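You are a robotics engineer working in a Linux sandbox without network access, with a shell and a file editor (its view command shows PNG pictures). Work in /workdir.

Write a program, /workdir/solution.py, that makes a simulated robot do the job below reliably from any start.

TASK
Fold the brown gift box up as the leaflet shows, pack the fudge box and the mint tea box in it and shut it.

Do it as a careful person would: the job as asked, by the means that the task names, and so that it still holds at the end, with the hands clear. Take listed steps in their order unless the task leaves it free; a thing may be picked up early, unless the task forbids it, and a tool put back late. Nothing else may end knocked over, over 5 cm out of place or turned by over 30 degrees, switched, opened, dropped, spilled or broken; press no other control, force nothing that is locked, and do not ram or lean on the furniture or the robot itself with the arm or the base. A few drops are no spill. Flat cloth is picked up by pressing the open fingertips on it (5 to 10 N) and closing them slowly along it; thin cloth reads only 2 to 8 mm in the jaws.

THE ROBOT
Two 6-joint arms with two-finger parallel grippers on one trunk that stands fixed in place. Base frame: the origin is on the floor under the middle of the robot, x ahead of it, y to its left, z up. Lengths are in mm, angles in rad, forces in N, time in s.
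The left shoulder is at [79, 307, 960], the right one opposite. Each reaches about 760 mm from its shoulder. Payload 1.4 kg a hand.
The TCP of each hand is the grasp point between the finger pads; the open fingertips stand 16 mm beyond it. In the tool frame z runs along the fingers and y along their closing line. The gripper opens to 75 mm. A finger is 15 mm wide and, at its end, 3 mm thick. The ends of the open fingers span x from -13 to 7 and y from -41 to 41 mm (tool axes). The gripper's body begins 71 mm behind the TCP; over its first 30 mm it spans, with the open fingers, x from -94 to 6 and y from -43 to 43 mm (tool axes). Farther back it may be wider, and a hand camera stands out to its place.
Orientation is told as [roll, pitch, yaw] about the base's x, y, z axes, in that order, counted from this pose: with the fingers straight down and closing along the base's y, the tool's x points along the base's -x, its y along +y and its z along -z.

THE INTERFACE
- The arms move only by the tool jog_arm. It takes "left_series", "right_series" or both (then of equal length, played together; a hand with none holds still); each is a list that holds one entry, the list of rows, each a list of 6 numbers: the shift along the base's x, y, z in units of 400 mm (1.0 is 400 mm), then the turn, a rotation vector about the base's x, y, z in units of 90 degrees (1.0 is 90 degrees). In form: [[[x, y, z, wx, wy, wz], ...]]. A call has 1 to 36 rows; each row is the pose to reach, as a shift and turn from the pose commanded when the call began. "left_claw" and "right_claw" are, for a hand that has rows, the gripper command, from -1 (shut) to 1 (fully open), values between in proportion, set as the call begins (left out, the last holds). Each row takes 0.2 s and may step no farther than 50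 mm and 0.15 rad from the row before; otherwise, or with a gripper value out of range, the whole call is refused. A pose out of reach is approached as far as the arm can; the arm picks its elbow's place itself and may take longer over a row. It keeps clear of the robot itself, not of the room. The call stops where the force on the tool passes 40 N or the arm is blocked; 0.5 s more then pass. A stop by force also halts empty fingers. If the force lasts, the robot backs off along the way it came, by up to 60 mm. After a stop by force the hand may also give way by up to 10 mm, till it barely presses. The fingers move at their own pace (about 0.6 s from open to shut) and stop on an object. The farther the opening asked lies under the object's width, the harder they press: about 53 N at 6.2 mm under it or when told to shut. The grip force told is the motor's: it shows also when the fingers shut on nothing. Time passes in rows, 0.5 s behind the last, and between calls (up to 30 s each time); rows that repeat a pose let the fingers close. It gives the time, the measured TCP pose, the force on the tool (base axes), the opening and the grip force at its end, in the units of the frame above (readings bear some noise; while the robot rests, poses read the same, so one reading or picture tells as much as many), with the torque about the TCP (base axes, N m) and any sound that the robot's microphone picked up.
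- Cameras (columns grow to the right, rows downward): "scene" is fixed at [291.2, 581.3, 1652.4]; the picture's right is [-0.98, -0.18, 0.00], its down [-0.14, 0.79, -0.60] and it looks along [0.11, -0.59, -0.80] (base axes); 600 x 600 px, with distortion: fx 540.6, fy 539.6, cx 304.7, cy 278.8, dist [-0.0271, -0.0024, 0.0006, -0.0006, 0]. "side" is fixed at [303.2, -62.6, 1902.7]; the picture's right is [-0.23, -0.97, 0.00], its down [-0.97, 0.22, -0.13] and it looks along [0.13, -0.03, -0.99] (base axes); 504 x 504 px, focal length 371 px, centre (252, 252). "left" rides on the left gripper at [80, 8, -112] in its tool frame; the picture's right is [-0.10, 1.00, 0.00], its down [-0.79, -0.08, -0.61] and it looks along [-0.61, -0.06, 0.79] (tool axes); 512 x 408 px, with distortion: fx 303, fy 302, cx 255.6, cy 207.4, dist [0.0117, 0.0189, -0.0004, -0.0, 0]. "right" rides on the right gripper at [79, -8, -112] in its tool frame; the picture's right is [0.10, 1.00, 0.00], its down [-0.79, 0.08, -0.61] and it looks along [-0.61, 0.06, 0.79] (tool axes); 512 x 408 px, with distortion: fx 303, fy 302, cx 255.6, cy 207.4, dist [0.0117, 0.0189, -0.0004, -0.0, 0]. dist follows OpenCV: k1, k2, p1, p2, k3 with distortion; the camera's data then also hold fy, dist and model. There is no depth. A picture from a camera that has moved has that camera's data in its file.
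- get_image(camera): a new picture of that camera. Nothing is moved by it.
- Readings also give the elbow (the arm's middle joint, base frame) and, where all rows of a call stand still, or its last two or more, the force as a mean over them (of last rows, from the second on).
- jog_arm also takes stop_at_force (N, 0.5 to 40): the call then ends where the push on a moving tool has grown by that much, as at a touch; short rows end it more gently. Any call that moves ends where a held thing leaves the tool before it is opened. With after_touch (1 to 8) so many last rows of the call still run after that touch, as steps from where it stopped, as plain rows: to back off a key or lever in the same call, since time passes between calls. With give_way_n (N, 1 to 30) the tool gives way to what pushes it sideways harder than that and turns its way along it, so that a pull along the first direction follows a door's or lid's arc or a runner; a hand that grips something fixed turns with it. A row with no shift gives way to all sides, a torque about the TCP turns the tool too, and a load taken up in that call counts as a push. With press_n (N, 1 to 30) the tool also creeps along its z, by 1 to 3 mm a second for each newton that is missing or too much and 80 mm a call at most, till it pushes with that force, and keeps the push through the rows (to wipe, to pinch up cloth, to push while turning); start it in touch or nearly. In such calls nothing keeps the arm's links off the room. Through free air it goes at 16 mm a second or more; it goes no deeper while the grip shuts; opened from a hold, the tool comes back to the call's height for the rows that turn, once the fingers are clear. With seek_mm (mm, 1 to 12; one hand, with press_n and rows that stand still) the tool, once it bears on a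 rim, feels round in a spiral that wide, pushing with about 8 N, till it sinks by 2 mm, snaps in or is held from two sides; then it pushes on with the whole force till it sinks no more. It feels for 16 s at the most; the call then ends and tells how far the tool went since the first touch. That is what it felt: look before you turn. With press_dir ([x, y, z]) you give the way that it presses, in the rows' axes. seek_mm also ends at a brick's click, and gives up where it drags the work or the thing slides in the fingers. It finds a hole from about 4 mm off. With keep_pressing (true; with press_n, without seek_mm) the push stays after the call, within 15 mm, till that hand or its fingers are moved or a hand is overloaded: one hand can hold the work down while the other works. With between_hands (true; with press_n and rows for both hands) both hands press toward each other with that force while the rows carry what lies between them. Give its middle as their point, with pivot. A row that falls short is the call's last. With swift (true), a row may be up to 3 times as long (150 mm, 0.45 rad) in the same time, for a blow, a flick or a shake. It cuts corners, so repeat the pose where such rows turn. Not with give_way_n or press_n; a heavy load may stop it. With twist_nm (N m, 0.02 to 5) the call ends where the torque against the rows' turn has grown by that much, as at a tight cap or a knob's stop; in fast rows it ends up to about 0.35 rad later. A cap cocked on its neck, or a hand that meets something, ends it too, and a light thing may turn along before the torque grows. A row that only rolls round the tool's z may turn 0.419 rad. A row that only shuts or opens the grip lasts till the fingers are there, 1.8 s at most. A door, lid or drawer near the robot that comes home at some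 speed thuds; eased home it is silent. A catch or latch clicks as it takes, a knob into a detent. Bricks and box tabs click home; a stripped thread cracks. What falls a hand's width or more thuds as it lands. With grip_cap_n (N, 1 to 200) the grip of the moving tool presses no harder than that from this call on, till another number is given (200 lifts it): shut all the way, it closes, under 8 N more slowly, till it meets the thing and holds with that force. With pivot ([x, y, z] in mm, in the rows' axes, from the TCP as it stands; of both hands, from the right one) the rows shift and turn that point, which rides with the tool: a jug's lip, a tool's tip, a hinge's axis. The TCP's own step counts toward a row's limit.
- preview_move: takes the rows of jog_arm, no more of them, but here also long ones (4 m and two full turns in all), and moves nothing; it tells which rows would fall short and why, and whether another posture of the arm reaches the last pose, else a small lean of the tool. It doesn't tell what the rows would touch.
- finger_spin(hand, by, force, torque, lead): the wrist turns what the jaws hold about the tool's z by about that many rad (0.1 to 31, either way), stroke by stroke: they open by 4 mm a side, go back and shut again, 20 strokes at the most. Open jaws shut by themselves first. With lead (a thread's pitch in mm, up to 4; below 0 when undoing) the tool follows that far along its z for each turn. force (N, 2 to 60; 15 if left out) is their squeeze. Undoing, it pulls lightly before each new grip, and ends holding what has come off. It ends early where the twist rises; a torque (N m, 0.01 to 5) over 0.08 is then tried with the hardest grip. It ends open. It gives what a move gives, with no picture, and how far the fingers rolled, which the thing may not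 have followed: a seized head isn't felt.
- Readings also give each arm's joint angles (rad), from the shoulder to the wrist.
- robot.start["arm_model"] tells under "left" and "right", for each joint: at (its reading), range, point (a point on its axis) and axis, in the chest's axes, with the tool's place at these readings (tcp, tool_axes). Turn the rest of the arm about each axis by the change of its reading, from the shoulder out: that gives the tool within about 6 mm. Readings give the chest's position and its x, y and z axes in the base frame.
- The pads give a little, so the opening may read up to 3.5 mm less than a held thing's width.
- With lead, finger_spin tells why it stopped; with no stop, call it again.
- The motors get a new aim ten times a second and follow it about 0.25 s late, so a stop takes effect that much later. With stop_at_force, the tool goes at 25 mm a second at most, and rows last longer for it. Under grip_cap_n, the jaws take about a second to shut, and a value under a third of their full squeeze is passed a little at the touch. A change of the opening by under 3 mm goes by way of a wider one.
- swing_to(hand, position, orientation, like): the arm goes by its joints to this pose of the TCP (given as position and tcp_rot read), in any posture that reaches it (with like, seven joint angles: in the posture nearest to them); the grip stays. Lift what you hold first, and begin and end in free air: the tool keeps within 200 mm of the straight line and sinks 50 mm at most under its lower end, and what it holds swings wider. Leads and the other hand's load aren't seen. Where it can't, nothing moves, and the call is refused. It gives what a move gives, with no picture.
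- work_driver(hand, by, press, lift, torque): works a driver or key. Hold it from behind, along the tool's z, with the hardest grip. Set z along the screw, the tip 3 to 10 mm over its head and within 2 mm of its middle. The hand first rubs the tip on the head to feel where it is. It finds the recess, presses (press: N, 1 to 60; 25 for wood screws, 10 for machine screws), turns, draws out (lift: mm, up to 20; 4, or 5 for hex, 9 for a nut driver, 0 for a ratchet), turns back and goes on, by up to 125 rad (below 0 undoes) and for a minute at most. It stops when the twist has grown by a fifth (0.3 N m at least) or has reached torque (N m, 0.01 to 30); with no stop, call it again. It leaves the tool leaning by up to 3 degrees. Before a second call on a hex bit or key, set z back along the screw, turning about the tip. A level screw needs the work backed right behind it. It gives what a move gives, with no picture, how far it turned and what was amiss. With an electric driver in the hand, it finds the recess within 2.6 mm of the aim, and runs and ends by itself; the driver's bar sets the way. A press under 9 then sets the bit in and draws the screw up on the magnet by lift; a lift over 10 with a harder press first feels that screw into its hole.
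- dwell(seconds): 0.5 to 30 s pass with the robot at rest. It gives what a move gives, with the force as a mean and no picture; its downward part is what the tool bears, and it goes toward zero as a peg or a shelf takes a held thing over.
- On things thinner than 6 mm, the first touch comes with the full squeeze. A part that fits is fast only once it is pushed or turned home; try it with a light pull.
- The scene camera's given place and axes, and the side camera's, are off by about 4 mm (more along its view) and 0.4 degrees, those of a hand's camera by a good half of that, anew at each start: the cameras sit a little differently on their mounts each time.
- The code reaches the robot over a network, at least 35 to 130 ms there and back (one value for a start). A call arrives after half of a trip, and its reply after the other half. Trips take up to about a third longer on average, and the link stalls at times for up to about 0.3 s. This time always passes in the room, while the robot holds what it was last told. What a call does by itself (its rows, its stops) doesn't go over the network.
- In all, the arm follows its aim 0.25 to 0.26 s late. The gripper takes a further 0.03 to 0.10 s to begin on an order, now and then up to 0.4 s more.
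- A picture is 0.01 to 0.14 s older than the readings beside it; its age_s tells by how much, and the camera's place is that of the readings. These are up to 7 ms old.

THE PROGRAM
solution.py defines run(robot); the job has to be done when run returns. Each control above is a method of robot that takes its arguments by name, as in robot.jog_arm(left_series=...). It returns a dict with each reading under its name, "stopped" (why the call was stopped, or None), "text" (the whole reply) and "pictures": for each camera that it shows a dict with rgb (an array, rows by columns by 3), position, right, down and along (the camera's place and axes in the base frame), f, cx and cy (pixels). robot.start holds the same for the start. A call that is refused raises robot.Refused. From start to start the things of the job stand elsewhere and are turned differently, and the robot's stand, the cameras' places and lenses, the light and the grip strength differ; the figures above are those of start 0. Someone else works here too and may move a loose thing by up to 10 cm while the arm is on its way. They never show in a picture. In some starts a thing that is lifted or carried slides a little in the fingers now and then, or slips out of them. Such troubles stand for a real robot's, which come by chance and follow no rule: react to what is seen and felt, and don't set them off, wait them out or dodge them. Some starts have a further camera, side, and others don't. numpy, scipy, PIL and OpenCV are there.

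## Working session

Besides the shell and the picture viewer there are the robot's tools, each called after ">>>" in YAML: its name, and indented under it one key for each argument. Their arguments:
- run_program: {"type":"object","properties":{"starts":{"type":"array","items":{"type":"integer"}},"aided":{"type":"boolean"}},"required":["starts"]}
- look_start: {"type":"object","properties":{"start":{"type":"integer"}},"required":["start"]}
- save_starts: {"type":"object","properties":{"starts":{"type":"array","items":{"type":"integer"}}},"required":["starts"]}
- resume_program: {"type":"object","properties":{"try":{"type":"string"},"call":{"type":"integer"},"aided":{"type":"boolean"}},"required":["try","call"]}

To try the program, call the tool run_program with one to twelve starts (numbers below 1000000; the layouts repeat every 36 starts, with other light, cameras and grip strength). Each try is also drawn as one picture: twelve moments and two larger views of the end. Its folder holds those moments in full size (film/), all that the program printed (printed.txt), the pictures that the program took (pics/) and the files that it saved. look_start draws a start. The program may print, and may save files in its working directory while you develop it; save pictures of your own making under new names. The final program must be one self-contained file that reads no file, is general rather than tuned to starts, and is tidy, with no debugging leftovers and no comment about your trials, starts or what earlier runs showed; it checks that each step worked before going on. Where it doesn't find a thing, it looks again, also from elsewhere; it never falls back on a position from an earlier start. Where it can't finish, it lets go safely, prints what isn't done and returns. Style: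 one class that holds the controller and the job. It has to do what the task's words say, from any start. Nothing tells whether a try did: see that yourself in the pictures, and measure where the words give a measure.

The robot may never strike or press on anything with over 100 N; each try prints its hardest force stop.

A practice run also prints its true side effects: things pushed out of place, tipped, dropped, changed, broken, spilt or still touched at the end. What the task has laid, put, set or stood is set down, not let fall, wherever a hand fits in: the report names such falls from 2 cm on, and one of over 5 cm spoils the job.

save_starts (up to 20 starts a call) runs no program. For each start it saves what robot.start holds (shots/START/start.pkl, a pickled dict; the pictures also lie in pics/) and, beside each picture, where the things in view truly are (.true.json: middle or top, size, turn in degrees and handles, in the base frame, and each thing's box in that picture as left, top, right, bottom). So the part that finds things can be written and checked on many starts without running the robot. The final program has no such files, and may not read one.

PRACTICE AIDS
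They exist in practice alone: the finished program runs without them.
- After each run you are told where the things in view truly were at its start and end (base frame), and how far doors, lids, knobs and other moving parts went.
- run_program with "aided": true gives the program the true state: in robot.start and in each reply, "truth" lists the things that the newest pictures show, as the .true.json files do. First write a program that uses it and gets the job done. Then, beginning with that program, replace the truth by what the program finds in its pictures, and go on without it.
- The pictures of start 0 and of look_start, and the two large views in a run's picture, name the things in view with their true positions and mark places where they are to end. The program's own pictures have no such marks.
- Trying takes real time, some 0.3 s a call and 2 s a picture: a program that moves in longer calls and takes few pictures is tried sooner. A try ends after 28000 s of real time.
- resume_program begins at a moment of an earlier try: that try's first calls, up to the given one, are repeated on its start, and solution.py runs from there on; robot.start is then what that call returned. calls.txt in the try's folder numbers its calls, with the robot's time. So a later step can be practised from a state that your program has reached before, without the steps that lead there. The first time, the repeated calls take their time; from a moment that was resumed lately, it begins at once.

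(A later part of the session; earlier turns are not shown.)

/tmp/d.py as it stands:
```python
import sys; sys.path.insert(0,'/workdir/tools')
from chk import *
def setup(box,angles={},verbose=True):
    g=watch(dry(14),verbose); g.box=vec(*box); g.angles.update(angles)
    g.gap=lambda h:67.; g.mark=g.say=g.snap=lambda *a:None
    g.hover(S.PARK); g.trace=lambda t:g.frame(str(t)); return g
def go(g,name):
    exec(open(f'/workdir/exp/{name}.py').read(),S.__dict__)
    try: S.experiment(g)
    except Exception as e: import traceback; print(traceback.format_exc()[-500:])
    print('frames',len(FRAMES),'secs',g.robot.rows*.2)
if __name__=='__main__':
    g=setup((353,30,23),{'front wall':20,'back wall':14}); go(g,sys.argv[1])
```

```bash
cd /workdir && cat src/d_prep.py src/e_fold.py
```

```text
    # ------------------------------------------------------------------ getting ready

    def hover(self, place, y=0.0):
        """Both hands, open, to this place of the left hand and to its mirror image."""
        self.swing({hand: self.at(hand, place[:3], tool(*place[3:]), box=(0, y, 0)) for hand in HANDS},
                   dict.fromkeys(HANDS, OPEN))

    def park(self, *hands):
        """Takes hands, by way of a height over the walls, to where they are clear of the box and see it."""
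        ways = {}
        for hand in hands or HANDS:
            tip, axes, _ = self.true_pose(hand, self.arms[hand].aim)
            goal = self.at(hand, PARK[:3], tool(*PARK[3:]), box=(0, self.box[1], 0))
            ways[hand] = [(tip, axes, np.zeros(3)), (np.maximum(tip, (0, -np.inf, TABLE + 100)), axes, np.zeros(3)), goal]
        self.move(ways, step=40)

    def calibrate(self):
        """Finds the flat blank and learns from it where the cameras and the fingertips truly are."""
        for place in SURVEY:
            self.hover(place)
            views = [self.look(name) for name in (*HANDS, *self.fixed)]
            if self.find_blank(views) < 0.55:
                continue
            self.align_fixed(views[2:])
            good, sightings = {hand: [] for hand in HANDS}, {hand: [] for hand in HANDS}
            for spot in CALIBRATION:
                self.hover(spot, 0.6 * self.box[1])
                for view in map(self.look, HANDS):
                    if self.learn_errors(view, sightings[view.name]):
                        good[view.name].append(view)
            for hand in HANDS:
                self.learn_fingertips(hand, good[hand])
            self.hover(place)
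            views = [self.look(name) for name in (*HANDS, *self.fixed)]
            self.map_room(views + good['left'][2:] + good['right'][2:])
            return


    # ------------------------------------------------------------------ holding and moving the box

    def touch(self, hand, point, axes, way, push=(0, 0, 0), gap=0.0, box=None):
        """The pose in which the fingers' end, coming along this way, just meets a point."""
        corners = np.array([(x, s * (gap / 2 + 3), 0) for x in (-8, 6) for s in (1, -1)]) @ axes.T
        weights = np.exp(corners @ unit(way) / 1.5)
        return self.at(hand, point - weights @ corners / weights.sum(), axes, push, box)

    def pad(self, hand, point, axes, finger, push=(0, 0, 0), gap=OPEN):
        """The pose in which the end of one finger's pad is at a point; finger is 1 or -1 along the tool's y."""
        return self.at(hand, point - axes[:, 1] * finger * gap / 2, axes, push)

    def hold(self, hand, spot, axes, force=20.0, above=60):
        """Sets a shut hand on the card from above and leaves it pressing there."""
        def pose(height, push=0.0):
            return self.touch(hand, vec(*spot, 3) - axes[:, 2] * (height - 3), axes, DOWN, push * DOWN)

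        self.move({hand: [pose(above), pose(12)]}, gaps={hand: 0})
        self.move({hand: [pose(3), pose(3, force)]}, step=5)

    def feel_table(self, hand, pose):
        """Goes to a pose in which a finger should just touch the table, presses lightly and learns where it does."""
        tip, axes, _ = pose
        self.move({hand: [(tip + (0, 0, 10), axes, np.zeros(3)), pose, (tip, axes, 6 * DOWN)]}, step=12, rest=1)
        self.arms[hand].rise += np.clip(self.true_pose(hand)[0][2] - tip[2], -8, 8)
        self.trace(f'felt {self.arms[hand].rise:.1f}')

    def lift(self, hand, height=60, **options):
        """Takes a hand straight up."""
        tip, axes, _ = self.true_pose(hand, self.arms[hand].aim)
        self.move({hand: [(tip, axes, np.zeros(3)), (tip + (0, 0, height), axes, np.zeros(3))]}, **options)

    def drag(self, goal, spots, force=7.0, above=60):
        """Slides the box to a new pose under two fingertips; spots are their places in the box's frame."""
        def poses(box, height, push=0.0, pull=np.zeros(3)):
            return {hand: self.touch(hand, (turn('z', box[2]) @ vec(*spot, height) + (*box[:2], 0)) * (1, SIDE[hand], 1),
                                     tool(22, 8, -75), DOWN, push * DOWN + pull * (1, SIDE[hand], 1), box=np.zeros(3))
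                    for hand, spot in zip(HANDS, spots)}

        def ways(*stages):
            return {hand: [stage[hand] for stage in stages] for hand in HANDS}

        self.move(ways(poses(self.box, above), poses(self.box, 12)), gaps=dict.fromkeys(HANDS, 0))
        self.move(ways(poses(self.box, 3), poses(self.box, 3, force)), step=5)
        stages = []
        for before, box in zip(np.linspace(self.box, goal, 7), np.linspace(self.box, goal, 7)[1:]):
            start, stage = poses(before, 3), poses(box, 3, force)
            stages.append({hand: (tip, axes, push + 0.4 * force * (tip - start[hand][0]) / (np.linalg.norm(tip - start[hand][0]) + 1))
                           for hand, (tip, axes, push) in stage.items()})
        self.move(ways(*stages), step=12)
        for _ in range(3):
            misses = {hand: (tip - self.true_pose(hand)[0]) * (1, 1, 0) for hand, (tip, _, _) in stages[-1].items()}
            self.trace('drag')
            if max(map(np.linalg.norm, misses.values())) < 4:
                break
            self.move({hand: (self.true_pose(hand, self.arms[hand].aim)[0] + misses[hand], *stages[-1][hand][1:])
                       for hand in HANDS}, step=8, rest=1)
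        self.move(ways(poses(goal, 3, force), poses(goal, 3), poses(goal, 15), poses(goal, above)), step=15)
        self.box = np.array(goal, float)

    # ------------------------------------------------------------------ folding

    def trace(self, tag):
        pass

    def pinch_up(self, hand, hinge, edge, axes, angle=50, press=21.0, above=60):
        """Pinches a flat flap between its hinge and its free edge and rocks the hand, which bends the flap up."""
        hinge, edge = vec(*hinge, 3), vec(*edge, 3)
        along, width = unit(edge - hinge), np.linalg.norm(edge - hinge)
        foot = edge - (OPEN - 6) * along

        def pose(degrees, height=0.0, force=0.0, gap=OPEN):
            rock = expm(np.cross(along, -DOWN) * np.radians(degrees - tilt))
            return self.at(hand, foot + rock @ along * gap / 2 - height * DOWN, rock @ axes, force * DOWN)

        for tilt in (2.0, 2.8, 1.0, 2.0, 3.3, 0.3):
            self.move({hand: [pose(0, above), pose(0, 35)]}, gaps={hand: OPEN}, grip_cap_n=200)
            self.measure(by=hand)
            self.move({hand: [pose(0, 10), pose(0, 5), pose(0), pose(0, 0, press)]}, step=8, rest=1)
            self.grip({hand: 0}, rows=5, grip_cap_n=14)
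            gap = self.gap(hand)
            self.trace('pinched')
            if gap > width - 4:
                self.move({hand: [pose(degrees, 0, press, gap) for degrees in np.linspace(0, angle, 9)[1:]]},
                          step=8, firm=False)
                self.trace('rocked')
            if self.gap(hand) > width - 8 and gap > width - 4:
                self.move({hand: [pose(angle, 0, 4), pose(angle - 6, 0, 2), pose(angle - 12, 8), pose(angle - 25, above)]},
                          step=15, gaps={hand: OPEN}, grip_cap_n=200)
                self.renew_command()
                return
            self.lift(hand, 25, gaps={hand: self.gap(hand) + 4})
            self.renew_command()
        raise RuntimeError('a flap could not be lifted')

    def fold_front_wall(self):
        def pose(angle, pushing=True, offset=(0, 0, 0)):
            fold = turn('y', angle)
            radius = np.interp(angle, (20, 45, 90), (66, 58, 44))
            sink = np.interp(angle, (20, 45, 70), (14, 14, 0))
            force = np.interp(angle, (15, 30, 50, 135, 146), (0, 2.5, 4, 7, 10)) * pushing
            way = turn('y', max(angle, 80))[:, 2]
            return self.touch('right', vec(-64, 55, 1.5) + fold @ vec(-radius, 0, -1.5 - sink) + offset,
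                              tool(28, np.interp(angle, (40, 130), (5, 25)), -90), way, force * way)

        holding = tool(33, -5, -90)
        self.move({'right': pose(20, False, (-8, 0, 90)), 'left': self.at('left', (38, 85, 80), holding)},
                  gaps=dict.fromkeys(HANDS, 0))
        self.hold('left', (38, 35), holding, 18)
        self.measure('front wall', by='right')
        self.move({'right': [pose(20, False, (-8, 0, z)) for z in (40, 0)]})
        for angles in ((20, 30, 40, 50), (60, 70, 80, 90), (100, 110, 120, 130, 138, 146)):
            self.move({'right': [pose(angle) for angle in angles]}, step=8, rest=1)
            self.trace(angles[-1])
        self.wait(6)
        self.move({'right': [pose(angle, False) for angle in (120, 100, 80, 70)] + [pose(70, False, (0, 0, 70))]}, step=15)
        self.angles['front wall'] = 86
        self.lift('left', 90)

    def fold_back_wall(self):
        def gripping(angle, out=0.0, slant=26):
            fold = turn('y', -angle)
            ear = fold @ turn('x', np.interp(angle, (35, 70, 115, 160), (8, 0, 0, -22)))
            axes = ear @ turn('z', -slant) @ tool(90)
            return self.at('left', vec(64, 100, 1.5) + ear @ vec(42, 40 + out, 0), axes)

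        def under(back, height):
            axes = turn('z', -26) @ turn('y', 4) @ tool(62)
            return self.pad('left', vec(104 + back * sin(26), 140 + back * cos(26), height), axes, 1, gap=44)

        holding = tool(30, 10, -90)
        self.swing({'left': under(45, 60)}, {'left': 44})
        self.move({'right': self.at('right', (0, 100, 100), holding)}, gaps={'right': 0})
        self.hold('right', (15, 45), holding, 12)
        self.measure('back wall', 'left back ear')
        self.feel_table('left', under(42, 2.5))
        self.move({'left': [under(42, 9), under(30, 7.5), under(0, 8)]}, step=12)
        self.trace(14)
        self.move({'left': gripping(35)}, step=12, rest=3, gaps={'left': 0})
        self.trace(35)
        self.park('right')
        start, goal = self.box.copy(), vec(410, -45, 7)
        for angles in ((45, 55, 65, 75, 85, 95), (105, 115, 125), (135, 145, 152, 160)):
            way = []
            for angle in angles:
                self.box = start + np.clip((angle - 65) / 60, 0, 1) * (goal - start)
                way.append(gripping(angle))
            self.move({'left': way}, step=12, rest=1)
            self.trace(angle)
        self.wait(6)
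        start, goal, way = self.box.copy(), vec(390, 0, 0), []
        for angle in (145, 130, 110, 95, 88):
            self.box = start + np.clip((140 - angle) / 45, 0, 1) * (goal - start)
            way.append(gripping(angle))
        self.move({'left': way}, step=15)
        self.angles['back wall'] = 86
        self.grip({'left': 42})
        self.move({'left': [gripping(88, 30, 28), gripping(88, 60, 45)]})
        self.trace(75)

    def hold_front_wall(self, hand, place):
        """Grips the front wall from above, slides the box to this place and holds it down there."""
        axes = tool(33, 0, -90)

        def pose(back, press=0.0):
            return self.at(hand, vec(-65, 45, 35) - axes[:, 2] * back, axes, press * DOWN)

        self.move({hand: [pose(110), pose(55)]}, gaps={hand: 56})
        self.move({hand: pose(0)}, step=15)
        self.grip({hand: 0}, rows=4)
        self.box = np.array(place, float)
        self.move({hand: [pose(0), pose(0, 11)]}, step=10)
        self.trace('held')

    def hold_back_ear(self, hand):
        """Grips a folded back ear lightly and presses it down on the floor, which stands the back wall upright."""
        def pose(wall, back=0.0, press=0.0):
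            axes = tool(-2, 0.75 * wall - 37, 0)
            return self.at(hand, vec(64, 100, 1.5) + turn('y', -wall) @ vec(37, 0, 48) - axes[:, 2] * back, axes, press * DOWN)

        self.move({hand: [pose(70, 100), pose(70, 50)]}, gaps={hand: 50})
        self.move({hand: pose(70)}, step=15)
        self.grip({hand: 0.6}, rows=4)
        self.trace('ear gripped')
        self.move({hand: [pose(82, 0, 2), pose(91, 0, 4), pose(91, 0, 16)]}, step=6, rest=1)
        self.trace('ear held')

    def let_go(self, hand, gap=45):
        """Ends a hand's push, opens it and draws it back along its fingers."""
        tip, axes, _ = self.true_pose(hand, self.arms[hand].aim)
        self.move({hand: (tip, axes, np.zeros(3))})
        self.grip({hand: gap}, rows=2)
        self.move({hand: (tip - 80 * axes[:, 2], axes, np.zeros(3))}, step=20)

    def sweep(self, hand, hinge, leans, force, far):
        """Sweeps a flap far inward about an upright hinge with a shut hand, so that it comes to rest square."""
        s = np.sign(hinge[0])

        def pose(angle, pushing=True, offset=(0, 0, 0)):
            axes = tool(*(np.interp(angle, (0, 90, 150), row) for row in leans))
            way = vec(-s * cos(angle), -sin(angle), 0)
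            point = hinge + 44 * vec(-s * sin(angle), cos(angle), 0) - 1.5 * way + offset
            point[2] = min(point[2], 160)
            return self.touch(hand, point, axes, way, pushing * np.interp(angle, (0, 150), (0, force)) * way)

        self.move({hand: [pose(-50, False, (0, 70, 90)), pose(-50, False, (0, 45, 25))]}, gaps={hand: 0})
        self.move({hand: [pose(angle) for angle in (-50, -25, 0, 25, 50, 75)]}, step=12)
        self.trace('half')
        self.move({hand: [pose(angle) for angle in np.linspace(95, far, 4)]}, step=10, rest=1)
        self.trace('far')
        self.wait(5)
        self.move({hand: [pose(angle, False) for angle in (125, 95, 65)] + [pose(65, False, (0, 50, 70))]}, step=15)
        self.trace('left')

    def fold_ear(self, hand, wall):
        if wall == 'back':
            self.sweep(hand, vec(65, 100, 24), ((45, 45, 45), (30, 33, 35), (20, 20, 34)), 2.2, 152)
        else:
            self.sweep(hand, vec(-65, 100, 24), ((28, 40, 42), (20, 12, -5), (-90, -85, -75)), 2.2, 152)
        self.angles[f'{hand} {wall} ear'] = 90

    def side_point(self, outer, roll, reach):
        """A point on the inner wall's outside, and the way into the card there; roll is the turn from the outer wall."""
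        top, inner = outer + roll / 4, outer + roll
        way = vec(0, -sin(inner), cos(inner))
        return vec(0, 103.3 + 65 * cos(outer) + 6.7 * cos(top) + reach * cos(inner),
                   1.5 + 65 * sin(outer) + 6.7 * sin(top) + reach * sin(inner)) - 1.5 * way, way

    def raise_side(self, hand):
        """Stands a side's outer wall up."""
        def pose(radius, angle, out, force=0.0):
            way = vec(0, -sin(angle), cos(angle))
            point = vec(0, 103.3 + radius * cos(angle), 1.5 + radius * sin(angle)) - 1.5 * way
            return self.touch(hand, point, tool(out, 25, 0), way, force * way)

        def low(v, z, out=55):
            return self.touch(hand, vec(0, v, z), tool(out, 25, 0), DOWN)

        self.move({hand: [low(265, 50), low(262, 25)]}, gaps={hand: 0})
        self.measure(hand + ' inner wall', by=hand)
        self.feel_table(hand, low(258, 0))
        self.move({hand: [low(258, 7), low(245, 6), low(222, 6)]}, step=10)
        self.move({hand: [pose(118, 10, 55), pose(117, 20, 55, 1), pose(115, 35, 52, 1), pose(113, 50, 48, 1),
                          pose(111, 62, 45, 1), pose(109, 74, 42, 1)]}, step=12, rest=4)
        self.trace('lifted')
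        self.move({hand: [pose(110, 50, 48), pose(110, 28, 55), pose(100, 14, 55), pose(76, 16, 55)]}, step=15, rest=1)
        self.trace('deep')
        self.move({hand: [pose(74, angle, 58 - angle / 5, 0.5 + angle / 60) for angle in (25, 40, 55, 70, 85, 98)]}, step=10, rest=1)
        self.trace('up')
        self.wait(5)
        self.move({hand: [pose(74, angle, 58 - angle / 5) for angle in (80, 60, 45)] + [pose(115, 48, 40)]}, step=20)
        self.trace('rests')
        self.angles[hand + ' outer wall'] = 58

    def roll_side(self, hand):
        """Rolls the inner wall over with one finger while the other backs the outer wall, and presses it home."""
        def pose(outer, roll, out, gap, back=0.0):
            point, way = self.side_point(outer, roll, 47)
            axes = tool(out, np.interp(roll, (60, 150), (28, 45)), 0)
            return self.pad(hand, point + (15, 0, 0) - (back + np.interp(roll, (30, 100), (3, 0))) * way, axes, -1, gap=gap)

        names = [f'{hand} {name}' for name in ('outer wall', 'inner wall')]
        self.measure(*names, by=hand)
        outer, roll = (self.angles[name] for name in names)
        self.move({hand: pose(outer, roll, 38, OPEN, 20)}, gaps={hand: OPEN})
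        self.move({hand: [pose(outer, roll, 38, OPEN), pose(90, max(roll, 35), 32, OPEN), pose(92, max(roll, 60), 30, OPEN)]}, step=10)
        self.trace('roll 60')
        for roll, out, gap in ((90, 26, 66), (120, 10, 50), (150, 0, 32), (170, 0, 17)):
            self.move({hand: [pose(90, roll - 12, out + 4, gap), pose(90, roll, out, gap)]}, step=8, gaps={hand: gap}, rest=1)
            self.trace(f'roll {roll}')

    def press_home(self, hand):
        """Presses a rolled side wall down with the gripper's throat, squeezing it lightly, till its tabs click in."""
        def astride(top, press=0.0):
            axes = tool(0, 45, 0)
            return self.at(hand, vec(-32, 100, top) - axes @ THROAT, axes, press * DOWN)

        self.clicks = 0
        self.move({hand: astride(76)}, gaps={hand: 9.3}, rest=2)
        self.box[1] += SIDE[hand] * (self.place_of(hand)[1] - 100)
        self.trace('loose')
        self.arms[hand].bears = THROAT
        for press, gap in ((16, 9.3), (26, 9.3), (32, 9.3), (32, 8.6), (35, 8.0), (37, 9.3)):
            self.move({hand: astride(69, press)}, step=4, gaps={hand: gap}, rest=4)
            self.trace(f'press {press} {gap}')
            if self.clicks >= 2:
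                break
        self.move({hand: astride(69)})
        self.arms[hand].bears = np.zeros(3)
        self.grip({hand: 30})
        self.lift(hand, 80)
        self.angles.update({'back wall': 88, 'front wall': 88, f'{hand} outer wall': 90, f'{hand} wall top': 80,
                            f'{hand} inner wall': 100})
        self.trace('free')
```

```bash
cd /workdir && cat > /tmp/a1.py <<'E'
import pickle,sys
for run in sys.argv[1:]:
    L=pickle.load(open(f'runs/{run}_start14/log.pkl','rb'))['log']
    print(run)
    for n,name,kw,rep,_ in L:
        if name=='get_image': continue
        T={t['name'].replace('brown gift box ',''):t for t in rep.get('truth') or []}
        b=T.get('brown gift box')
        print(n,name[:4],' '.join(f"{k.replace('left','L').replace('right','R')[:6]}={T[k]['now']:.1f}" for k in ('back wall','lid','tuck flap','left lid wing','right lid wing') if k in T), b and (b['centre'],b['tilt']))
E
python3 /tmp/a1.py 036 047; python3 - <<'E'
import pickle
L=pickle.load(open('/workdir/runs/047_start14/log.pkl','rb'))['log']
for t in L[-1][3]['truth']:
    if 'lid' in t['name'] or 'tuck' in t['name'] or t['name']=='brown gift box' or 'fudge' in t['name']: print(t)
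E
```

```text
036
112 jog_ back w=13.6 L lid =-0.3 ([355.0, 29.0, 756.0], 13)
113 jog_ back w=13.6 L lid =-0.3 ([355.0, 29.0, 756.0], 13)
114 jog_ back w=13.8 L lid =-0.3 ([354.0, 30.0, 742.0], 0)
115 jog_ back w=13.9 L lid =-0.3 ([354.0, 30.0, 741.0], 0)
120 jog_ back w=13.9 L lid =-0.3 ([354.0, 30.0, 741.0], 0)
121 jog_ back w=13.9 L lid =-0.3 ([354.0, 30.0, 741.0], 0)
122 jog_ back w=32.7 L lid =-0.3 ([352.0, 30.0, 741.0], 0)
123 jog_ back w=32.4 lid=-2.1 tuck f=0.0 L lid =-0.3 ([355.0, 33.0, 742.0], 0)
124 jog_ back w=88.4 lid=-1.5 tuck f=0.0 L lid =-0.3 ([375.0, -10.0, 750.0], 4)
125 jog_ back w=120.7 lid=-0.8 L lid =-0.3 R lid =0.0 ([398.0, -44.0, 749.0], 4)
126 jog_ back w=143.5 lid=-0.4 L lid =-0.3 R lid =0.0 ([386.0, -55.0, 756.0], 13)
127 dwel back w=144.5 lid=-0.4 L lid =-0.3 R lid =0.0 ([387.0, -55.0, 756.0], 13)
128 jog_ back w=90.1 lid=0.9 tuck f=0.0 L lid =2.8 R lid =0.0 ([411.0, 1.0, 747.0], 3)
129 jog_ back w=83.2 lid=0.9 tuck f=0.0 L lid =1.2 R lid =0.0 ([398.0, 2.0, 741.0], 0)
130 jog_ back w=83.2 lid=0.9 L lid =1.2 R lid =0.0 ([398.0, 2.0, 741.0], 0)
131 jog_ L lid =1.2 R lid =0.0 ([398.0, 2.0, 741.0], 0)
136 jog_ back w=83.2 lid=0.9 tuck f=0.0 L lid =1.2 ([398.0, 2.0, 741.0], 0)
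137 jog_ back w=83.2 lid=0.9 L lid =1.2 ([398.0, 2.0, 741.0], 0)
142 jog_ back w=83.2 lid=0.9 L lid =1.2 ([399.0, 2.0, 742.0], 0)
143 jog_ back w=82.7 lid=0.8 L lid =1.2 ([398.0, 5.0, 742.0], 0)
144 jog_ back w=82.6 lid=0.8 tuck f=0.0 L lid =1.2 ([398.0, 4.0, 742.0], 0)
145 jog_ back w=82.5 lid=0.8 tuck f=0.0 L lid =1.2 ([398.0, 6.0, 742.0], 0)
146 jog_ L lid =1.2 R lid =0.0 ([398.0, 6.0, 742.0], 0)
147 jog_ back w=82.5 L lid =1.2 ([398.0, 6.0, 741.0], 0)
148 jog_ back w=82.4 L lid =1.2 ([399.0, 7.0, 741.0], 0)
149 jog_ back w=82.4 lid=0.7 L lid =1.2 ([399.0, 7.0, 741.0], 0)
150 jog_ back w=89.0 L lid =1.2 ([399.0, 7.0, 741.0], 0)
151 jog_ back w=80.0 L lid =1.2 ([399.0, 7.0, 741.0], 0)
152 dwel back w=79.8 L lid =1.2 ([399.0, 7.0, 741.0], 0)
153 jog_ back w=79.5 L lid =1.2 ([399.0, 7.0, 741.0], 0)
154 jog_ back w=79.4 lid=-0.1 R lid =0.0 ([399.0, 7.0, 741.0], 0)
155 jog_ back w=78.3 ([412.0, 7.0, 741.0], 0)
156 jog_ back w=78.0 ([416.0, 7.0, 741.0], 0)
157 dwel back w=78.0 ([416.0, 7.0, 741.0], 0)
158 jog_ back w=77.2 ([420.0, 8.0, 741.0], 0)
159 jog_ L lid =1.2 R lid =0.0 ([419.0, 8.0, 741.0], 0)
160 jog_ back w=77.1 lid=-0.1 tuck f=0.0 R lid =0.0 ([419.0, 8.0, 741.0], 0)
161 jog_ back w=77.1 lid=-0.1 R lid =0.0 ([419.0, 8.0, 741.0], 0)
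166 jog_ back w=77.1 lid=-0.1 R lid =0.0 ([419.0, 8.0, 742.0], 0)
167 jog_ back w=77.1 lid=-0.1 R lid =0.0 ([419.0, 5.0, 742.0], 0)
168 jog_ back w=77.1 lid=-0.1 R lid =0.0 ([419.0, 6.0, 742.0], 0)
169 jog_ back w=77.1 lid=-0.1 tuck f=0.0 R lid =0.0 ([419.0, 5.0, 742.0], 0)
170 jog_ L lid =1.2 R lid =0.0 ([419.0, 5.0, 742.0], 0)
171 jog_ back w=77.1 R lid =0.0 ([419.0, 5.0, 742.0], 0)
172 jog_ back w=77.1 R lid =0.0 ([420.0, 4.0, 741.0], 0)
173 jog_ back w=77.1 R lid =0.0 ([420.0, 4.0, 741.0], 0)
174 jog_ back w=88.5 R lid =0.0 ([420.0, 4.0, 741.0], 0)
175 jog_ back w=78.4 R lid =0.0 ([420.0, 4.0, 741.0], 0)
176 dwel back w=78.1 R lid =0.0 ([420.0, 4.0, 741.0], 0)
177 jog_ back w=78.1 R lid =0.0 ([420.0, 4.0, 741.0], 0)
178 jog_ back w=78.1 lid=-0.6 ([420.0, 4.0, 741.0], 0)
179 jog_ back w=77.6 ([426.0, 4.0, 741.0], 0)
180 jog_ back w=77.6 ([426.0, 4.0, 741.0], 0)
181 dwel back w=77.6 ([426.0, 4.0, 741.0], 0)
182 jog_ back w=77.6 R lid =0.0 ([426.0, 4.0, 741.0], 0)
183 jog_ back w=77.6 lid=-0.5 L lid =1.1 ([426.0, 4.0, 741.0], 0)
188 jog_ back w=77.6 lid=-0.5 L lid =1.1 ([426.0, 4.0, 741.0], 0)
189 jog_ back w=77.6 ([426.0, 4.0, 741.0], 0)
190 jog_ back w=69.8 R lid =0.0 ([426.0, 4.0, 741.0], 0)
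191 jog_ back w=69.8 ([426.0, 4.0, 741.0], 0)
192 jog_ back w=68.7 R lid =0.0 ([426.0, 4.0, 741.0], 0)
193 dwel back w=67.6 R lid =0.0 ([426.0, 4.0, 741.0], 0)
194 jog_ back w=67.1 R lid =0.0 ([426.0, 4.0, 741.0], 0)
199 jog_ back w=67.1 ([426.0, 4.0, 741.0], 0)
200 jog_ back w=67.1 R lid =0.0 ([426.0, 4.0, 741.0], 0)
201 jog_ back w=67.3 R lid =0.0 ([426.0, 4.0, 741.0], 0)
202 jog_ back w=67.8 R lid =0.0 ([426.0, 4.0, 741.0], 0)
203 jog_ back w=67.2 R lid =0.0 ([426.0, 4.0, 741.0], 0)
204 jog_ back w=67.5 R lid =0.0 ([426.0, 4.0, 741.0], 0)
205 jog_ back w=67.8 R lid =0.0 ([426.0, 4.0, 741.0], 0)
206 jog_ back w=68.1 R lid =0.0 ([426.0, 4.0, 741.0], 0)
207 jog_ back w=68.6 R lid =0.0 ([426.0, 4.0, 741.0], 0)
208 jog_ back w=69.1 R lid =0.0 ([426.0, 4.0, 741.0], 0)
209 jog_ back w=69.4 R lid =0.0 ([426.0, 4.0, 741.0], 0)
210 jog_ back w=69.8 R lid =0.0 ([426.0, 4.0, 741.0], 0)
211 jog_ back w=70.2 R lid =0.0 ([426.0, 4.0, 741.0], 0)
212 jog_ back w=70.3 R lid =0.0 ([426.0, 4.0, 741.0], 0)
216 jog_ L lid =1.1 R lid =0.0 ([426.0, 4.0, 741.0], 0)
047
382 jog_ back w=87.7 lid=-0.0 R lid =0.0 ([429.0, 6.0, 741.0], 0)
383 jog_ back w=87.7 lid=-0.0 R lid =0.0 ([429.0, 6.0, 741.0], 0)
384 jog_ back w=87.7 lid=-0.1 R lid =0.0 ([430.0, 6.0, 742.0], 0)
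385 jog_ back w=87.7 lid=-0.1 R lid =0.0 ([398.0, -4.0, 742.0], 0)
386 jog_ back w=87.7 lid=-0.1 R lid =0.0 ([397.0, -4.0, 742.0], 0)
387 jog_ back w=87.7 lid=-0.1 R lid =0.0 ([397.0, -4.0, 741.0], 0)
388 jog_ back w=87.7 lid=-0.1 tuck f=0.0 R lid =0.0 ([397.0, -4.0, 741.0], 0)
389 jog_ L lid =1.0 R lid =0.0 ([397.0, -4.0, 741.0], 0)
394 jog_ back w=87.7 lid=-0.1 tuck f=0.0 L lid =1.0 R lid =0.0 ([397.0, -4.0, 741.0], 0)
395 jog_ back w=87.7 lid=-0.1 tuck f=0.0 L lid =1.0 R lid =0.0 ([397.0, -4.0, 741.0], 0)
396 jog_ back w=87.7 lid=-0.7 tuck f=0.4 L lid =1.0 R lid =0.0 ([397.0, -4.0, 742.0], 0)
397 jog_ back w=87.7 lid=-0.7 tuck f=0.7 L lid =1.0 R lid =0.0 ([397.0, -4.0, 742.0], 0)
398 jog_ back w=87.7 lid=-1.8 tuck f=2.0 L lid =1.0 R lid =0.0 ([397.0, -4.0, 742.0], 0)
399 jog_ back w=87.7 lid=-1.9 tuck f=2.3 L lid =80.1 R lid =0.0 ([397.0, -4.0, 742.0], 0)
400 jog_ back w=87.7 lid=-2.0 tuck f=2.5 L lid =147.5 R lid =0.0 ([397.0, -4.0, 742.0], 0)
401 dwel back w=87.7 lid=-1.9 tuck f=2.3 L lid =148.7 R lid =0.0 ([397.0, -4.0, 742.0], 0)
402 jog_ back w=87.7 lid=-1.8 tuck f=2.2 L lid =86.7 R lid =0.0 ([397.0, -4.0, 742.0], 0)
403 jog_ back w=87.7 lid=-1.8 tuck f=2.2 L lid =86.7 R lid =0.0 ([397.0, -4.0, 742.0], 0)
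404 jog_ back w=87.6 lid=-1.9 tuck f=2.2 L lid =86.7 R lid =0.0 ([397.0, -4.0, 742.0], 0)
405 jog_ back w=87.6 lid=-1.4 tuck f=1.3 L lid =86.7 R lid =0.0 ([397.0, -4.0, 741.0], 0)
406 jog_ back w=87.6 lid=-1.4 tuck f=1.3 L lid =86.7 R lid =0.0 ([397.0, -4.0, 741.0], 0)
407 jog_ L lid =86.7 R lid =0.0 ([397.0, -4.0, 741.0], 0)
412 jog_ back w=87.6 lid=-1.4 tuck f=1.3 L lid =86.7 R lid =0.0 ([397.0, -4.0, 741.0], 0)
413 jog_ back w=87.6 lid=-1.4 tuck f=1.3 L lid =86.7 R lid =0.0 ([397.0, -4.0, 741.0], 0)
414 jog_ back w=87.6 lid=-0.9 tuck f=0.8 L lid =86.7 R lid =0.0 ([396.0, -4.0, 741.0], 0)
415 jog_ back w=87.6 lid=-1.3 tuck f=1.3 L lid =86.7 R lid =0.0 ([396.0, -4.0, 741.0], 0)
416 jog_ back w=87.6 lid=-1.7 tuck f=1.9 L lid =86.7 R lid =0.0 ([396.0, -4.0, 742.0], 0)
417 jog_ back w=87.6 lid=-1.8 tuck f=1.8 L lid =86.7 R lid =78.9 ([396.0, -3.0, 742.0], 0)
418 jog_ back w=87.6 lid=-1.8 tuck f=1.9 L lid =86.7 R lid =152.2 ([396.0, -3.0, 742.0], 0)
419 dwel back w=87.6 lid=-1.8 tuck f=1.9 L lid =86.7 R lid =153.2 ([396.0, -3.0, 742.0], 0)
420 jog_ back w=87.6 lid=-1.8 tuck f=1.9 L lid =86.7 R lid =89.6 ([396.0, -3.0, 742.0], 0)
421 jog_ back w=87.6 lid=-1.9 tuck f=2.1 L lid =86.7 R lid =89.6 ([396.0, -3.0, 742.0], 0)
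422 jog_ back w=87.5 lid=8.6 tuck f=90.1 L lid =86.7 R lid =89.6 ([396.0, -3.0, 753.0], 10)
423 dwel back w=87.5 lid=8.4 tuck f=90.2 L lid =86.6 R lid =89.6 ([396.0, -3.0, 753.0], 10)
424 jog_ back w=87.5 lid=1.6 tuck f=47.7 L lid =86.6 R lid =89.6 ([414.0, -3.0, 742.0], 0)
425 jog_ back w=87.5 lid=2.4 tuck f=46.0 L lid =86.6 R lid =89.6 ([413.0, -3.0, 741.0], 0)
426 jog_ back w=87.5 lid=1.4 tuck f=45.9 L lid =86.6 R lid =89.6 ([413.0, -3.0, 741.0], 0)
427 jog_ back w=87.5 lid=1.4 tuck f=45.9 L lid =86.6 R lid =89.6 ([413.0, -3.0, 741.0], 0)
428 jog_ lid=1.4 tuck f=45.9 L lid =86.6 R lid =89.6 ([413.0, -3.0, 741.0], 0)
{'name': 'brown gift box', 'centre': [413.0, -3.0, 741.0], 'size': [206.0, 128.0, 3.0], 'yaw': -91.0, 'tilt': 0, 'foot_top_z': [740.0, 743.0]}
{'name': 'fudge box', 'centre': [421.0, 41.0, 753.0], 'size': [110.0, 52.0, 20.0], 'yaw': -1.0, 'tilt': 0, 'foot_top_z': [743.0, 763.0]}
{'name': 'brown gift box right lid wing', 'centre': [456.0, -96.0, 870.0], 'handles': [[432.0, -96.0, 884.0]], 'moves': 'turns', 'axis': [-0.02, 0.0, -1.0], 'pivot': [480.0, -96.0, 867.0], 'now': 89.6, 'shut_open': [90.0, 0.0]}
{'name': 'brown gift box left lid wing', 'centre': [459.0, 90.0, 870.0], 'handles': [[435.0, 91.0, 884.0]], 'moves': 'turns', 'axis': [0.02, 0.0, 1.0], 'pivot': [483.0, 88.0, 867.0], 'now': 86.6, 'shut_open': [90.0, 0.0]}
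{'name': 'brown gift box tuck flap', 'centre': [462.0, -4.0, 952.0], 'handles': [[447.0, -4.0, 967.0]], 'moves': 'turns', 'axis': [-0.01, -1.0, 0.0], 'pivot': [483.0, -4.0, 931.0], 'now': 45.9, 'shut_open': [90.0, 0.0]}
{'name': 'brown gift box lid', 'centre': [481.0, -4.0, 869.0], 'moves': 'turns', 'axis': [-0.01, -1.0, 0.0], 'pivot': [480.0, -4.0, 806.0], 'now': 1.4, 'shut_open': [90.0, 0.0]}
```

```bash
cd /workdir && ls runs/048_start14 runs/048_start14/*/ | head -40; cat tools/chk.py; cat /tmp/d3.py
```

```text
runs/048_start14:
calls.txt
film
film.png
pics
printed.txt
solution.py

runs/048_start14/film/:
00_625s.png
01_625s.png
02_658s.png
03_658s.png
04_658s.png
05_693s.png
06_693s.png
07_731s.png
08_731s.png
09_731s.png
10_748s.png
11_748s.png

runs/048_start14/pics/:
503_side.json
503_side.png
"""offline clearance checks and drawings"""
from dev import *
from scipy.spatial import cKDTree, ConvexHull
vec,tool,turn,cos,sin,unit=S.vec,S.tool,S.turn,S.cos,S.sin,S.unit
def hullpts(P,d=4):
    H=ConvexHull(P,qhull_options='QJ'); out=[]
    for t in H.simplices:
        a,b,c=P[t]; n=int(max(np.linalg.norm(b-a),np.linalg.norm(c-a),np.linalg.norm(c-b))/d)+1
        i,j=np.meshgrid(np.arange(n+1),np.arange(n+1)); m=i+j<=n
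        out.append(a+np.outer(i[m]/n,b-a)+np.outer(j[m]/n,c-a))
    return np.unique(np.round(np.vstack(out)/2)*2,axis=0)
F=S.FINGER
FS=[np.r_[F*(1,0,1),F][[0,1,2,k,6,7,8,9,k+7,13]] for k in (2,)]+[np.array([(x,y*t,z) for x,t,z in ((7,12,-40),(-42,12,-40),(-66,17,-57),(-94,22,-66),(-94,22,-87),(7,22,-87)) for y in (0,1)],float)]
FS[0]=np.array([(x,y*t,z) for x,t,z in ((7,3,0),(-8,3,0),(-42,12,-40),(7,12,-40)) for y in (0,1)],float)
FP=np.vstack([hullpts(f) for f in FS]); BODY=np.array([(x,y,z) for x in (-94,6) for y in (-43,43) for z in (-87,-112)],float); BP=hullpts(BODY,6)
def parts(g,hand,q,gap):
    tip,axes,_=g.true_pose(hand,q); _,_,axis,point=g.chain(hand,q); W=lambda P:tip+P@axes.T
    out={}
    for s,n in ((1,'f+'),(-1,'f-')):
        P=FP*(1,s,1)+(0,s*gap/2,0); far=P[:,2]<-14
        out[n]=(W(P[far]),0); out['tip'+n[1]]=(W(P[~far]),0)
    out['body']=(W(BP),0)
    wrist,cam=W(vec(-44,0,-125)),W(vec(80,0,-128))
    elbow=point[2]+55*unit(np.cross(point[3]-point[2],axis[2])*np.sign(axis[2]@np.cross(point[2]-point[1],point[3]-point[2])))
    for n,a,b,r in (('upper',point[1],point[2],42),('fore',elbow,point[3],36),('j4',point[3],point[4],36),('wrist',point[4],W(vec(-44,0,-140)),33),('stalk',wrist,cam,5),('cam',cam,cam,16),('j5',point[4]-40*axis[4],point[4]+42*axis[4],35)):
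        out[n]=(np.linspace(a,b,12),r)
    return out
def polypts(P,d=3):
    n=np.cross(P[1]-P[0],P[2]-P[0]); e1=unit(P[1]-P[0]); e2=unit(np.cross(n,e1)); Q=np.c_[(P-P[0])@e1,(P-P[0])@e2].astype(np.float32)
    G=np.array([(x,y) for x in np.arange(Q[:,0].min(),Q[:,0].max(),d) for y in np.arange(Q[:,1].min(),Q[:,1].max(),d) if cv2.pointPolygonTest(Q,(float(x),float(y)),False)>=0]).reshape(-1,2)
    return np.vstack([P[0]+np.outer(G[:,0],e1)+np.outer(G[:,1],e2),np.linspace(P,np.roll(P,-1,0),40).reshape(-1,3)])
def sh(n): return ''.join(w[0].upper() if w in S.HANDS else w[:2] for w in n.split())
LOC={}
def panelpts(g,angles):
    out={}
    for (n,pn),P in zip(S.PANELS.items(),g.panels(angles=angles)):
        O=np.c_[np.array(pn[3],float),np.zeros(len(P))]
        if n not in LOC: LOC[n]=polypts(O)
        A=np.linalg.lstsq(np.c_[O[:,:2],np.ones(len(O))],P,rcond=None)[0]
        out[n]=np.c_[LOC[n][:,:2],np.ones(len(LOC[n]))]@A
    return out
def trunk(X): return np.linalg.norm(np.clip(np.c_[X[:,0]-150,np.abs(X[:,2]-825)-15,np.abs(X[:,1])-450],0,None),axis=1).min()
FRAMES=[]
def check(g,tag,poses,angles=None,lim=6,qs=None,draw=True):
    """poses: hand -> (pose, gap)"""
    msg=[];P={};Q={}
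    for h,(pose,gap) in poses.items():
        q=qs[h] if qs else g.posture(h,*pose[:2])
        if q is None: msg.append(f'{h} UNREACHABLE'); continue
        L=g.arms[h].limits; m=np.degrees(np.minimum(q-L[:,0],L[:,1]-q)); msg.append(f'{h[0]} j{m.argmin()+1}:{m.min():.0f}')
        P[h]=parts(g,h,q,gap); Q[h]=(q,gap)
    pp={n:cKDTree(x) for n,x in panelpts(g,angles).items()}
    for h,ps in P.items():
        for n,(X,r) in ps.items():
            z=X[:,2].min()-r-740
            if z<lim and not (n[:3]=='tip' and z>-2.5): msg.append(f'{h[0]}.{n}/table {z:.0f}')
            for pn,T in pp.items():
                d=T.query(X,distance_upper_bound=r+lim+2)[0].min()-r-1.5
                if d<lim: msg.append(f'{h[0]}.{n}/{sh(pn)} {d:.0f}')
            d=trunk(X)-r
            if d<30 and n not in('upper',): msg.append(f'{h[0]}.{n}/trunk {d:.0f}')
    if len(P)==2:
        best=min((cKDTree(X).query(Y)[0].min()-r-s,n,m) for n,(X,r) in P['left'].items() for m,(Y,s) in P['right'].items())
        if best[0]<50: msg.append(f'ARMS {best[1]}/{best[2]} {best[0]:.0f}')
    print(tag,'|',', '.join(msg))
    if draw: FRAMES.append((tag,g.box.copy(),g.panels(angles=angles),P))
def render(frames=None,views=((-60,25),),w=400,cols=4,span=620,path='/workdir/v/a.png'):
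    ims=[]
    for tag,box,polys,P in frames or FRAMES:
        for az,el in views:
            d=turn('z',box[2]+az)@vec(cos(el),0,-sin(el)); r=unit(np.cross(d,(0,0,1))); up=np.cross(r,d); c=vec(box[0],box[1],830); k=w/span
            pr=lambda X:np.c_[(X-c)@r*k+w/2,w*.4-(X-c)@up*k]
            im=np.full((int(w*.75),w,3),235,np.uint8); items=[]
            for p in polys: items.append(((p.mean(0)-c)@d+(300 if p[:,2].max()<745 else 0),'p',p,None))
            for h,ps in P.items():
                for n,(X,rad) in ps.items():
                    if n in('upper',): continue
                    items.append(((X.mean(0)-c)@d,'s',X,(rad,(160,90,60) if h=='left' else (60,60,170))))
            for _,t,X,e in sorted(items,key=lambda x:-x[0]):
                ov=im.copy()
                if t=='p': q=pr(X).astype(np.int32); cv2.fillPoly(ov,[q],(120,170,210)); col=(40,70,110)
                else:
                    q=pr(X); col=e[1]
                    if e[0]: q=(q[:,None]+e[0]*k*np.c_[np.cos(np.arange(0,6.3,.4)),np.sin(np.arange(0,6.3,.4))]).reshape(-1,2)
                    q=cv2.convexHull(q.astype(np.int32)); cv2.fillPoly(ov,[q],tuple(x+60 for x in col))
                im=cv2.addWeighted(im,.35,ov,.65,0); cv2.polylines(im,[q],True,col,1,cv2.LINE_AA)
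            cv2.putText(im,tag,(4,14),0,.45,(0,0,0)); ims.append(im)
    sheet(ims,cols,path=path)

def watch(g,verbose=True,panels=True):
    """checks every call of a dry run: joint margins, trunk, other arm (aimed and commanded poses), panels"""
    play=g.play; gaps={h:g.gap(h) for h in S.HANDS}; g.calls=0; g.warn=[]
    def cmd(h,q,push): return q+push@g.true_pose(h,q)[2][:3]/S.STIFFNESS
    def thin(ps): return {n:(X if r else X[::4],r) for n,(X,r) in ps.items()}
    def p2(paths,gp=None,**o):
        gaps.update(gp or {}); n=len(next(iter(paths.values()))); worst={}; hit={}
        pp={k:cKDTree(x) for k,x in panelpts(g,None).items()} if panels else {}
        def note(k,d,w):
            if d<worst.get(k,(1e9,))[0]: worst[k]=(d,w)
        for i in sorted({*range(0,n,2),n-1}):
            st={h:paths[h][i] if h in paths else (g.arms[h].aim,g.arms[h].push) for h in S.HANDS}
            for kind in ('aim','cmd'):
                if kind=='cmd' and not any(np.any(p) for _,p in st.values()): continue
                Q={h:q if kind=='aim' else cmd(h,q,p) for h,(q,p) in st.items()}; P={h:thin(parts(g,h,Q[h],gaps[h])) for h in Q}
                for h in paths:
                    L=g.arms[h].limits; m=np.degrees(np.minimum(Q[h]-L[:,0],L[:,1]-Q[h])); note('joint',m.min(),f'{h[0]}{m.argmin()+1}')
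                    for nm,(X,r) in P[h].items():
                        if nm!='upper': note('trunk',trunk(X)-r,f'{h[0]}.{nm}/{kind}')
                        if kind=='aim':
                            if nm[:3]!='tip': note('table',X[:,2].min()-r-740,f'{h[0]}.{nm}')
                            for pn,T in pp.items():
                                d=T.query(X,distance_upper_bound=r+8)[0].min()-r-1.5
                                if d<3 and nm[:3]!='tip': hit[f'{h[0]}.{nm}/{sh(pn)}']=1
                A={h:(np.vstack([X for X,r in P[h].values()]),np.concatenate([[r]*len(X) for X,r in P[h].values()]),sum([[k]*len(X) for k,(X,r) in P[h].items()],[])) for h in P}
                from scipy.spatial.distance import cdist
                D=cdist(A['left'][0],A['right'][0])-A['left'][1][:,None]-A['right'][1]; a,b=np.unravel_index(D.argmin(),D.shape); note('arms',D[a,b],f"{A['left'][2][a]}/{A['right'][2][b]}/{kind}")
        play(paths,gp,**o); g.calls+=1
        lim=dict(joint=8,trunk=32,table=4,arms=30); msg=[f'{k} {d:.0f} {w}' for k,(d,w) in worst.items() if d<lim[k]]+list(hit)
        if msg:
            fr=sys._getframe(1); names=[]
            while fr and len(names)<3:
                if fr.f_code.co_name not in('move','swing','<module>'): names.append(fr.f_code.co_name)
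                fr=fr.f_back
            g.warn.append(msg)
            if verbose: print(f'call {g.calls}','<'.join(names[:2]),':',', '.join(msg))
    g.play=p2; g.measure=lambda *a,**k:1.0
    def frame(tag,angles=None): FRAMES.append((tag,g.box.copy(),g.panels(angles=angles),{h:parts(g,h,g.arms[h].aim,gaps[h]) for h in S.HANDS}))
    g.frame=frame; return g
def drawparts(g,v,im,hands=S.HANDS,k=1):
    for h in hands:
        for n,(X,r) in parts(g,h,g.joints(h),g.gap(h)).items():
            q,d=g.project(v,X)
            if d.min()<30: continue
            if r: q=(q[:,None]+(r*v.focal[0]/d)[:,None,None]*np.c_[np.cos(np.arange(0,6.3,.3)),np.sin(np.arange(0,6.3,.3))]).reshape(-1,2)
            cv2.polylines(im,[cv2.convexHull((q*k).astype(np.int32))],True,(0,255,255),1,cv2.LINE_AA)
    return im

from scipy.spatial.distance import cdist
def cloud(g,h,pose,gap,cmd=False,q=None):
    q=g.posture(h,*pose[:2]) if q is None else q
    if q is None: return None
    if cmd: q=q+pose[2]@g.true_pose(h,q)[2][:3]/S.STIFFNESS
    L=g.arms[h].limits; ps={n:(X if r else X[::6],r) for n,(X,r) in parts(g,h,q,gap).items() if n!='upper'}
    return types.SimpleNamespace(q=q,X=np.vstack([X for X,r in ps.values()]),r=np.concatenate([[r]*len(X) for X,r in ps.values()]),n=np.array(sum([[k]*len(X) for k,(X,r) in ps.items()],[])),margin=np.degrees(np.minimum(q-L[:,0],L[:,1]-q)).min())
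def apart(a,b): return (cdist(a.X,b.X)-a.r[:,None]-b.r).min()
def ctrunk(a): return (np.linalg.norm(np.clip(np.c_[a.X[:,0]-150,np.abs(a.X[:,2]-825)-15,np.abs(a.X[:,1])-450],0,None),axis=1)-a.r).min()
def ctable(a): m=~np.char.startswith(a.n,'tip'); return (a.X[m,2]-a.r[m]).min()-740
def cpanel(a,T,skiptip=False):
    m=~np.char.startswith(a.n,'tip') if skiptip else slice(None); return (T.query(a.X[m])[0]-a.r[m]).min()-1.5
import sys; sys.path.insert(0,'/tmp')
from d import *
S.Dev=types.SimpleNamespace()
def restore(run,mark,verbose=True):
    st=pickle.loads(pickle.load(open(rundir(run)+'/log.pkl','rb'))['marks'][mark][1])
    g=dry(14); rd=g.reading; g.__dict__.update(st); g.reading={**rd,**g.reading}; g=watch(g,verbose)
    g.mark=g.say=g.snap=lambda *a:None; g.trace=lambda t:g.frame(str(t)); g.renew_command=lambda:None
    return g
if __name__=='__main__':
    g=restore(sys.argv[2],sys.argv[3])
    T={'fudge box':vec(209,333,-4),'mint tea box':vec(247,-374,-35)}
    g.find_item=lambda n:g.items.update({n:T[n]}); g.look=lambda n:None; g.fit_item=lambda n,v,c,x,s:(x,1.); g.check_grip=lambda *a:None
    g.robot.truth={n:dict(centre=0,yaw=0,tilt=0) for n in T}
    def li(h,n): g.move({h: g.at(h, (-10, 25, 135), tool(5, 10, -90))}); return np.zeros((2,3))
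    g.look_inside=li
    go(g,sys.argv[1])
    if len(sys.argv)>4: render(views=((-70,20),),w=320,cols=4)
```

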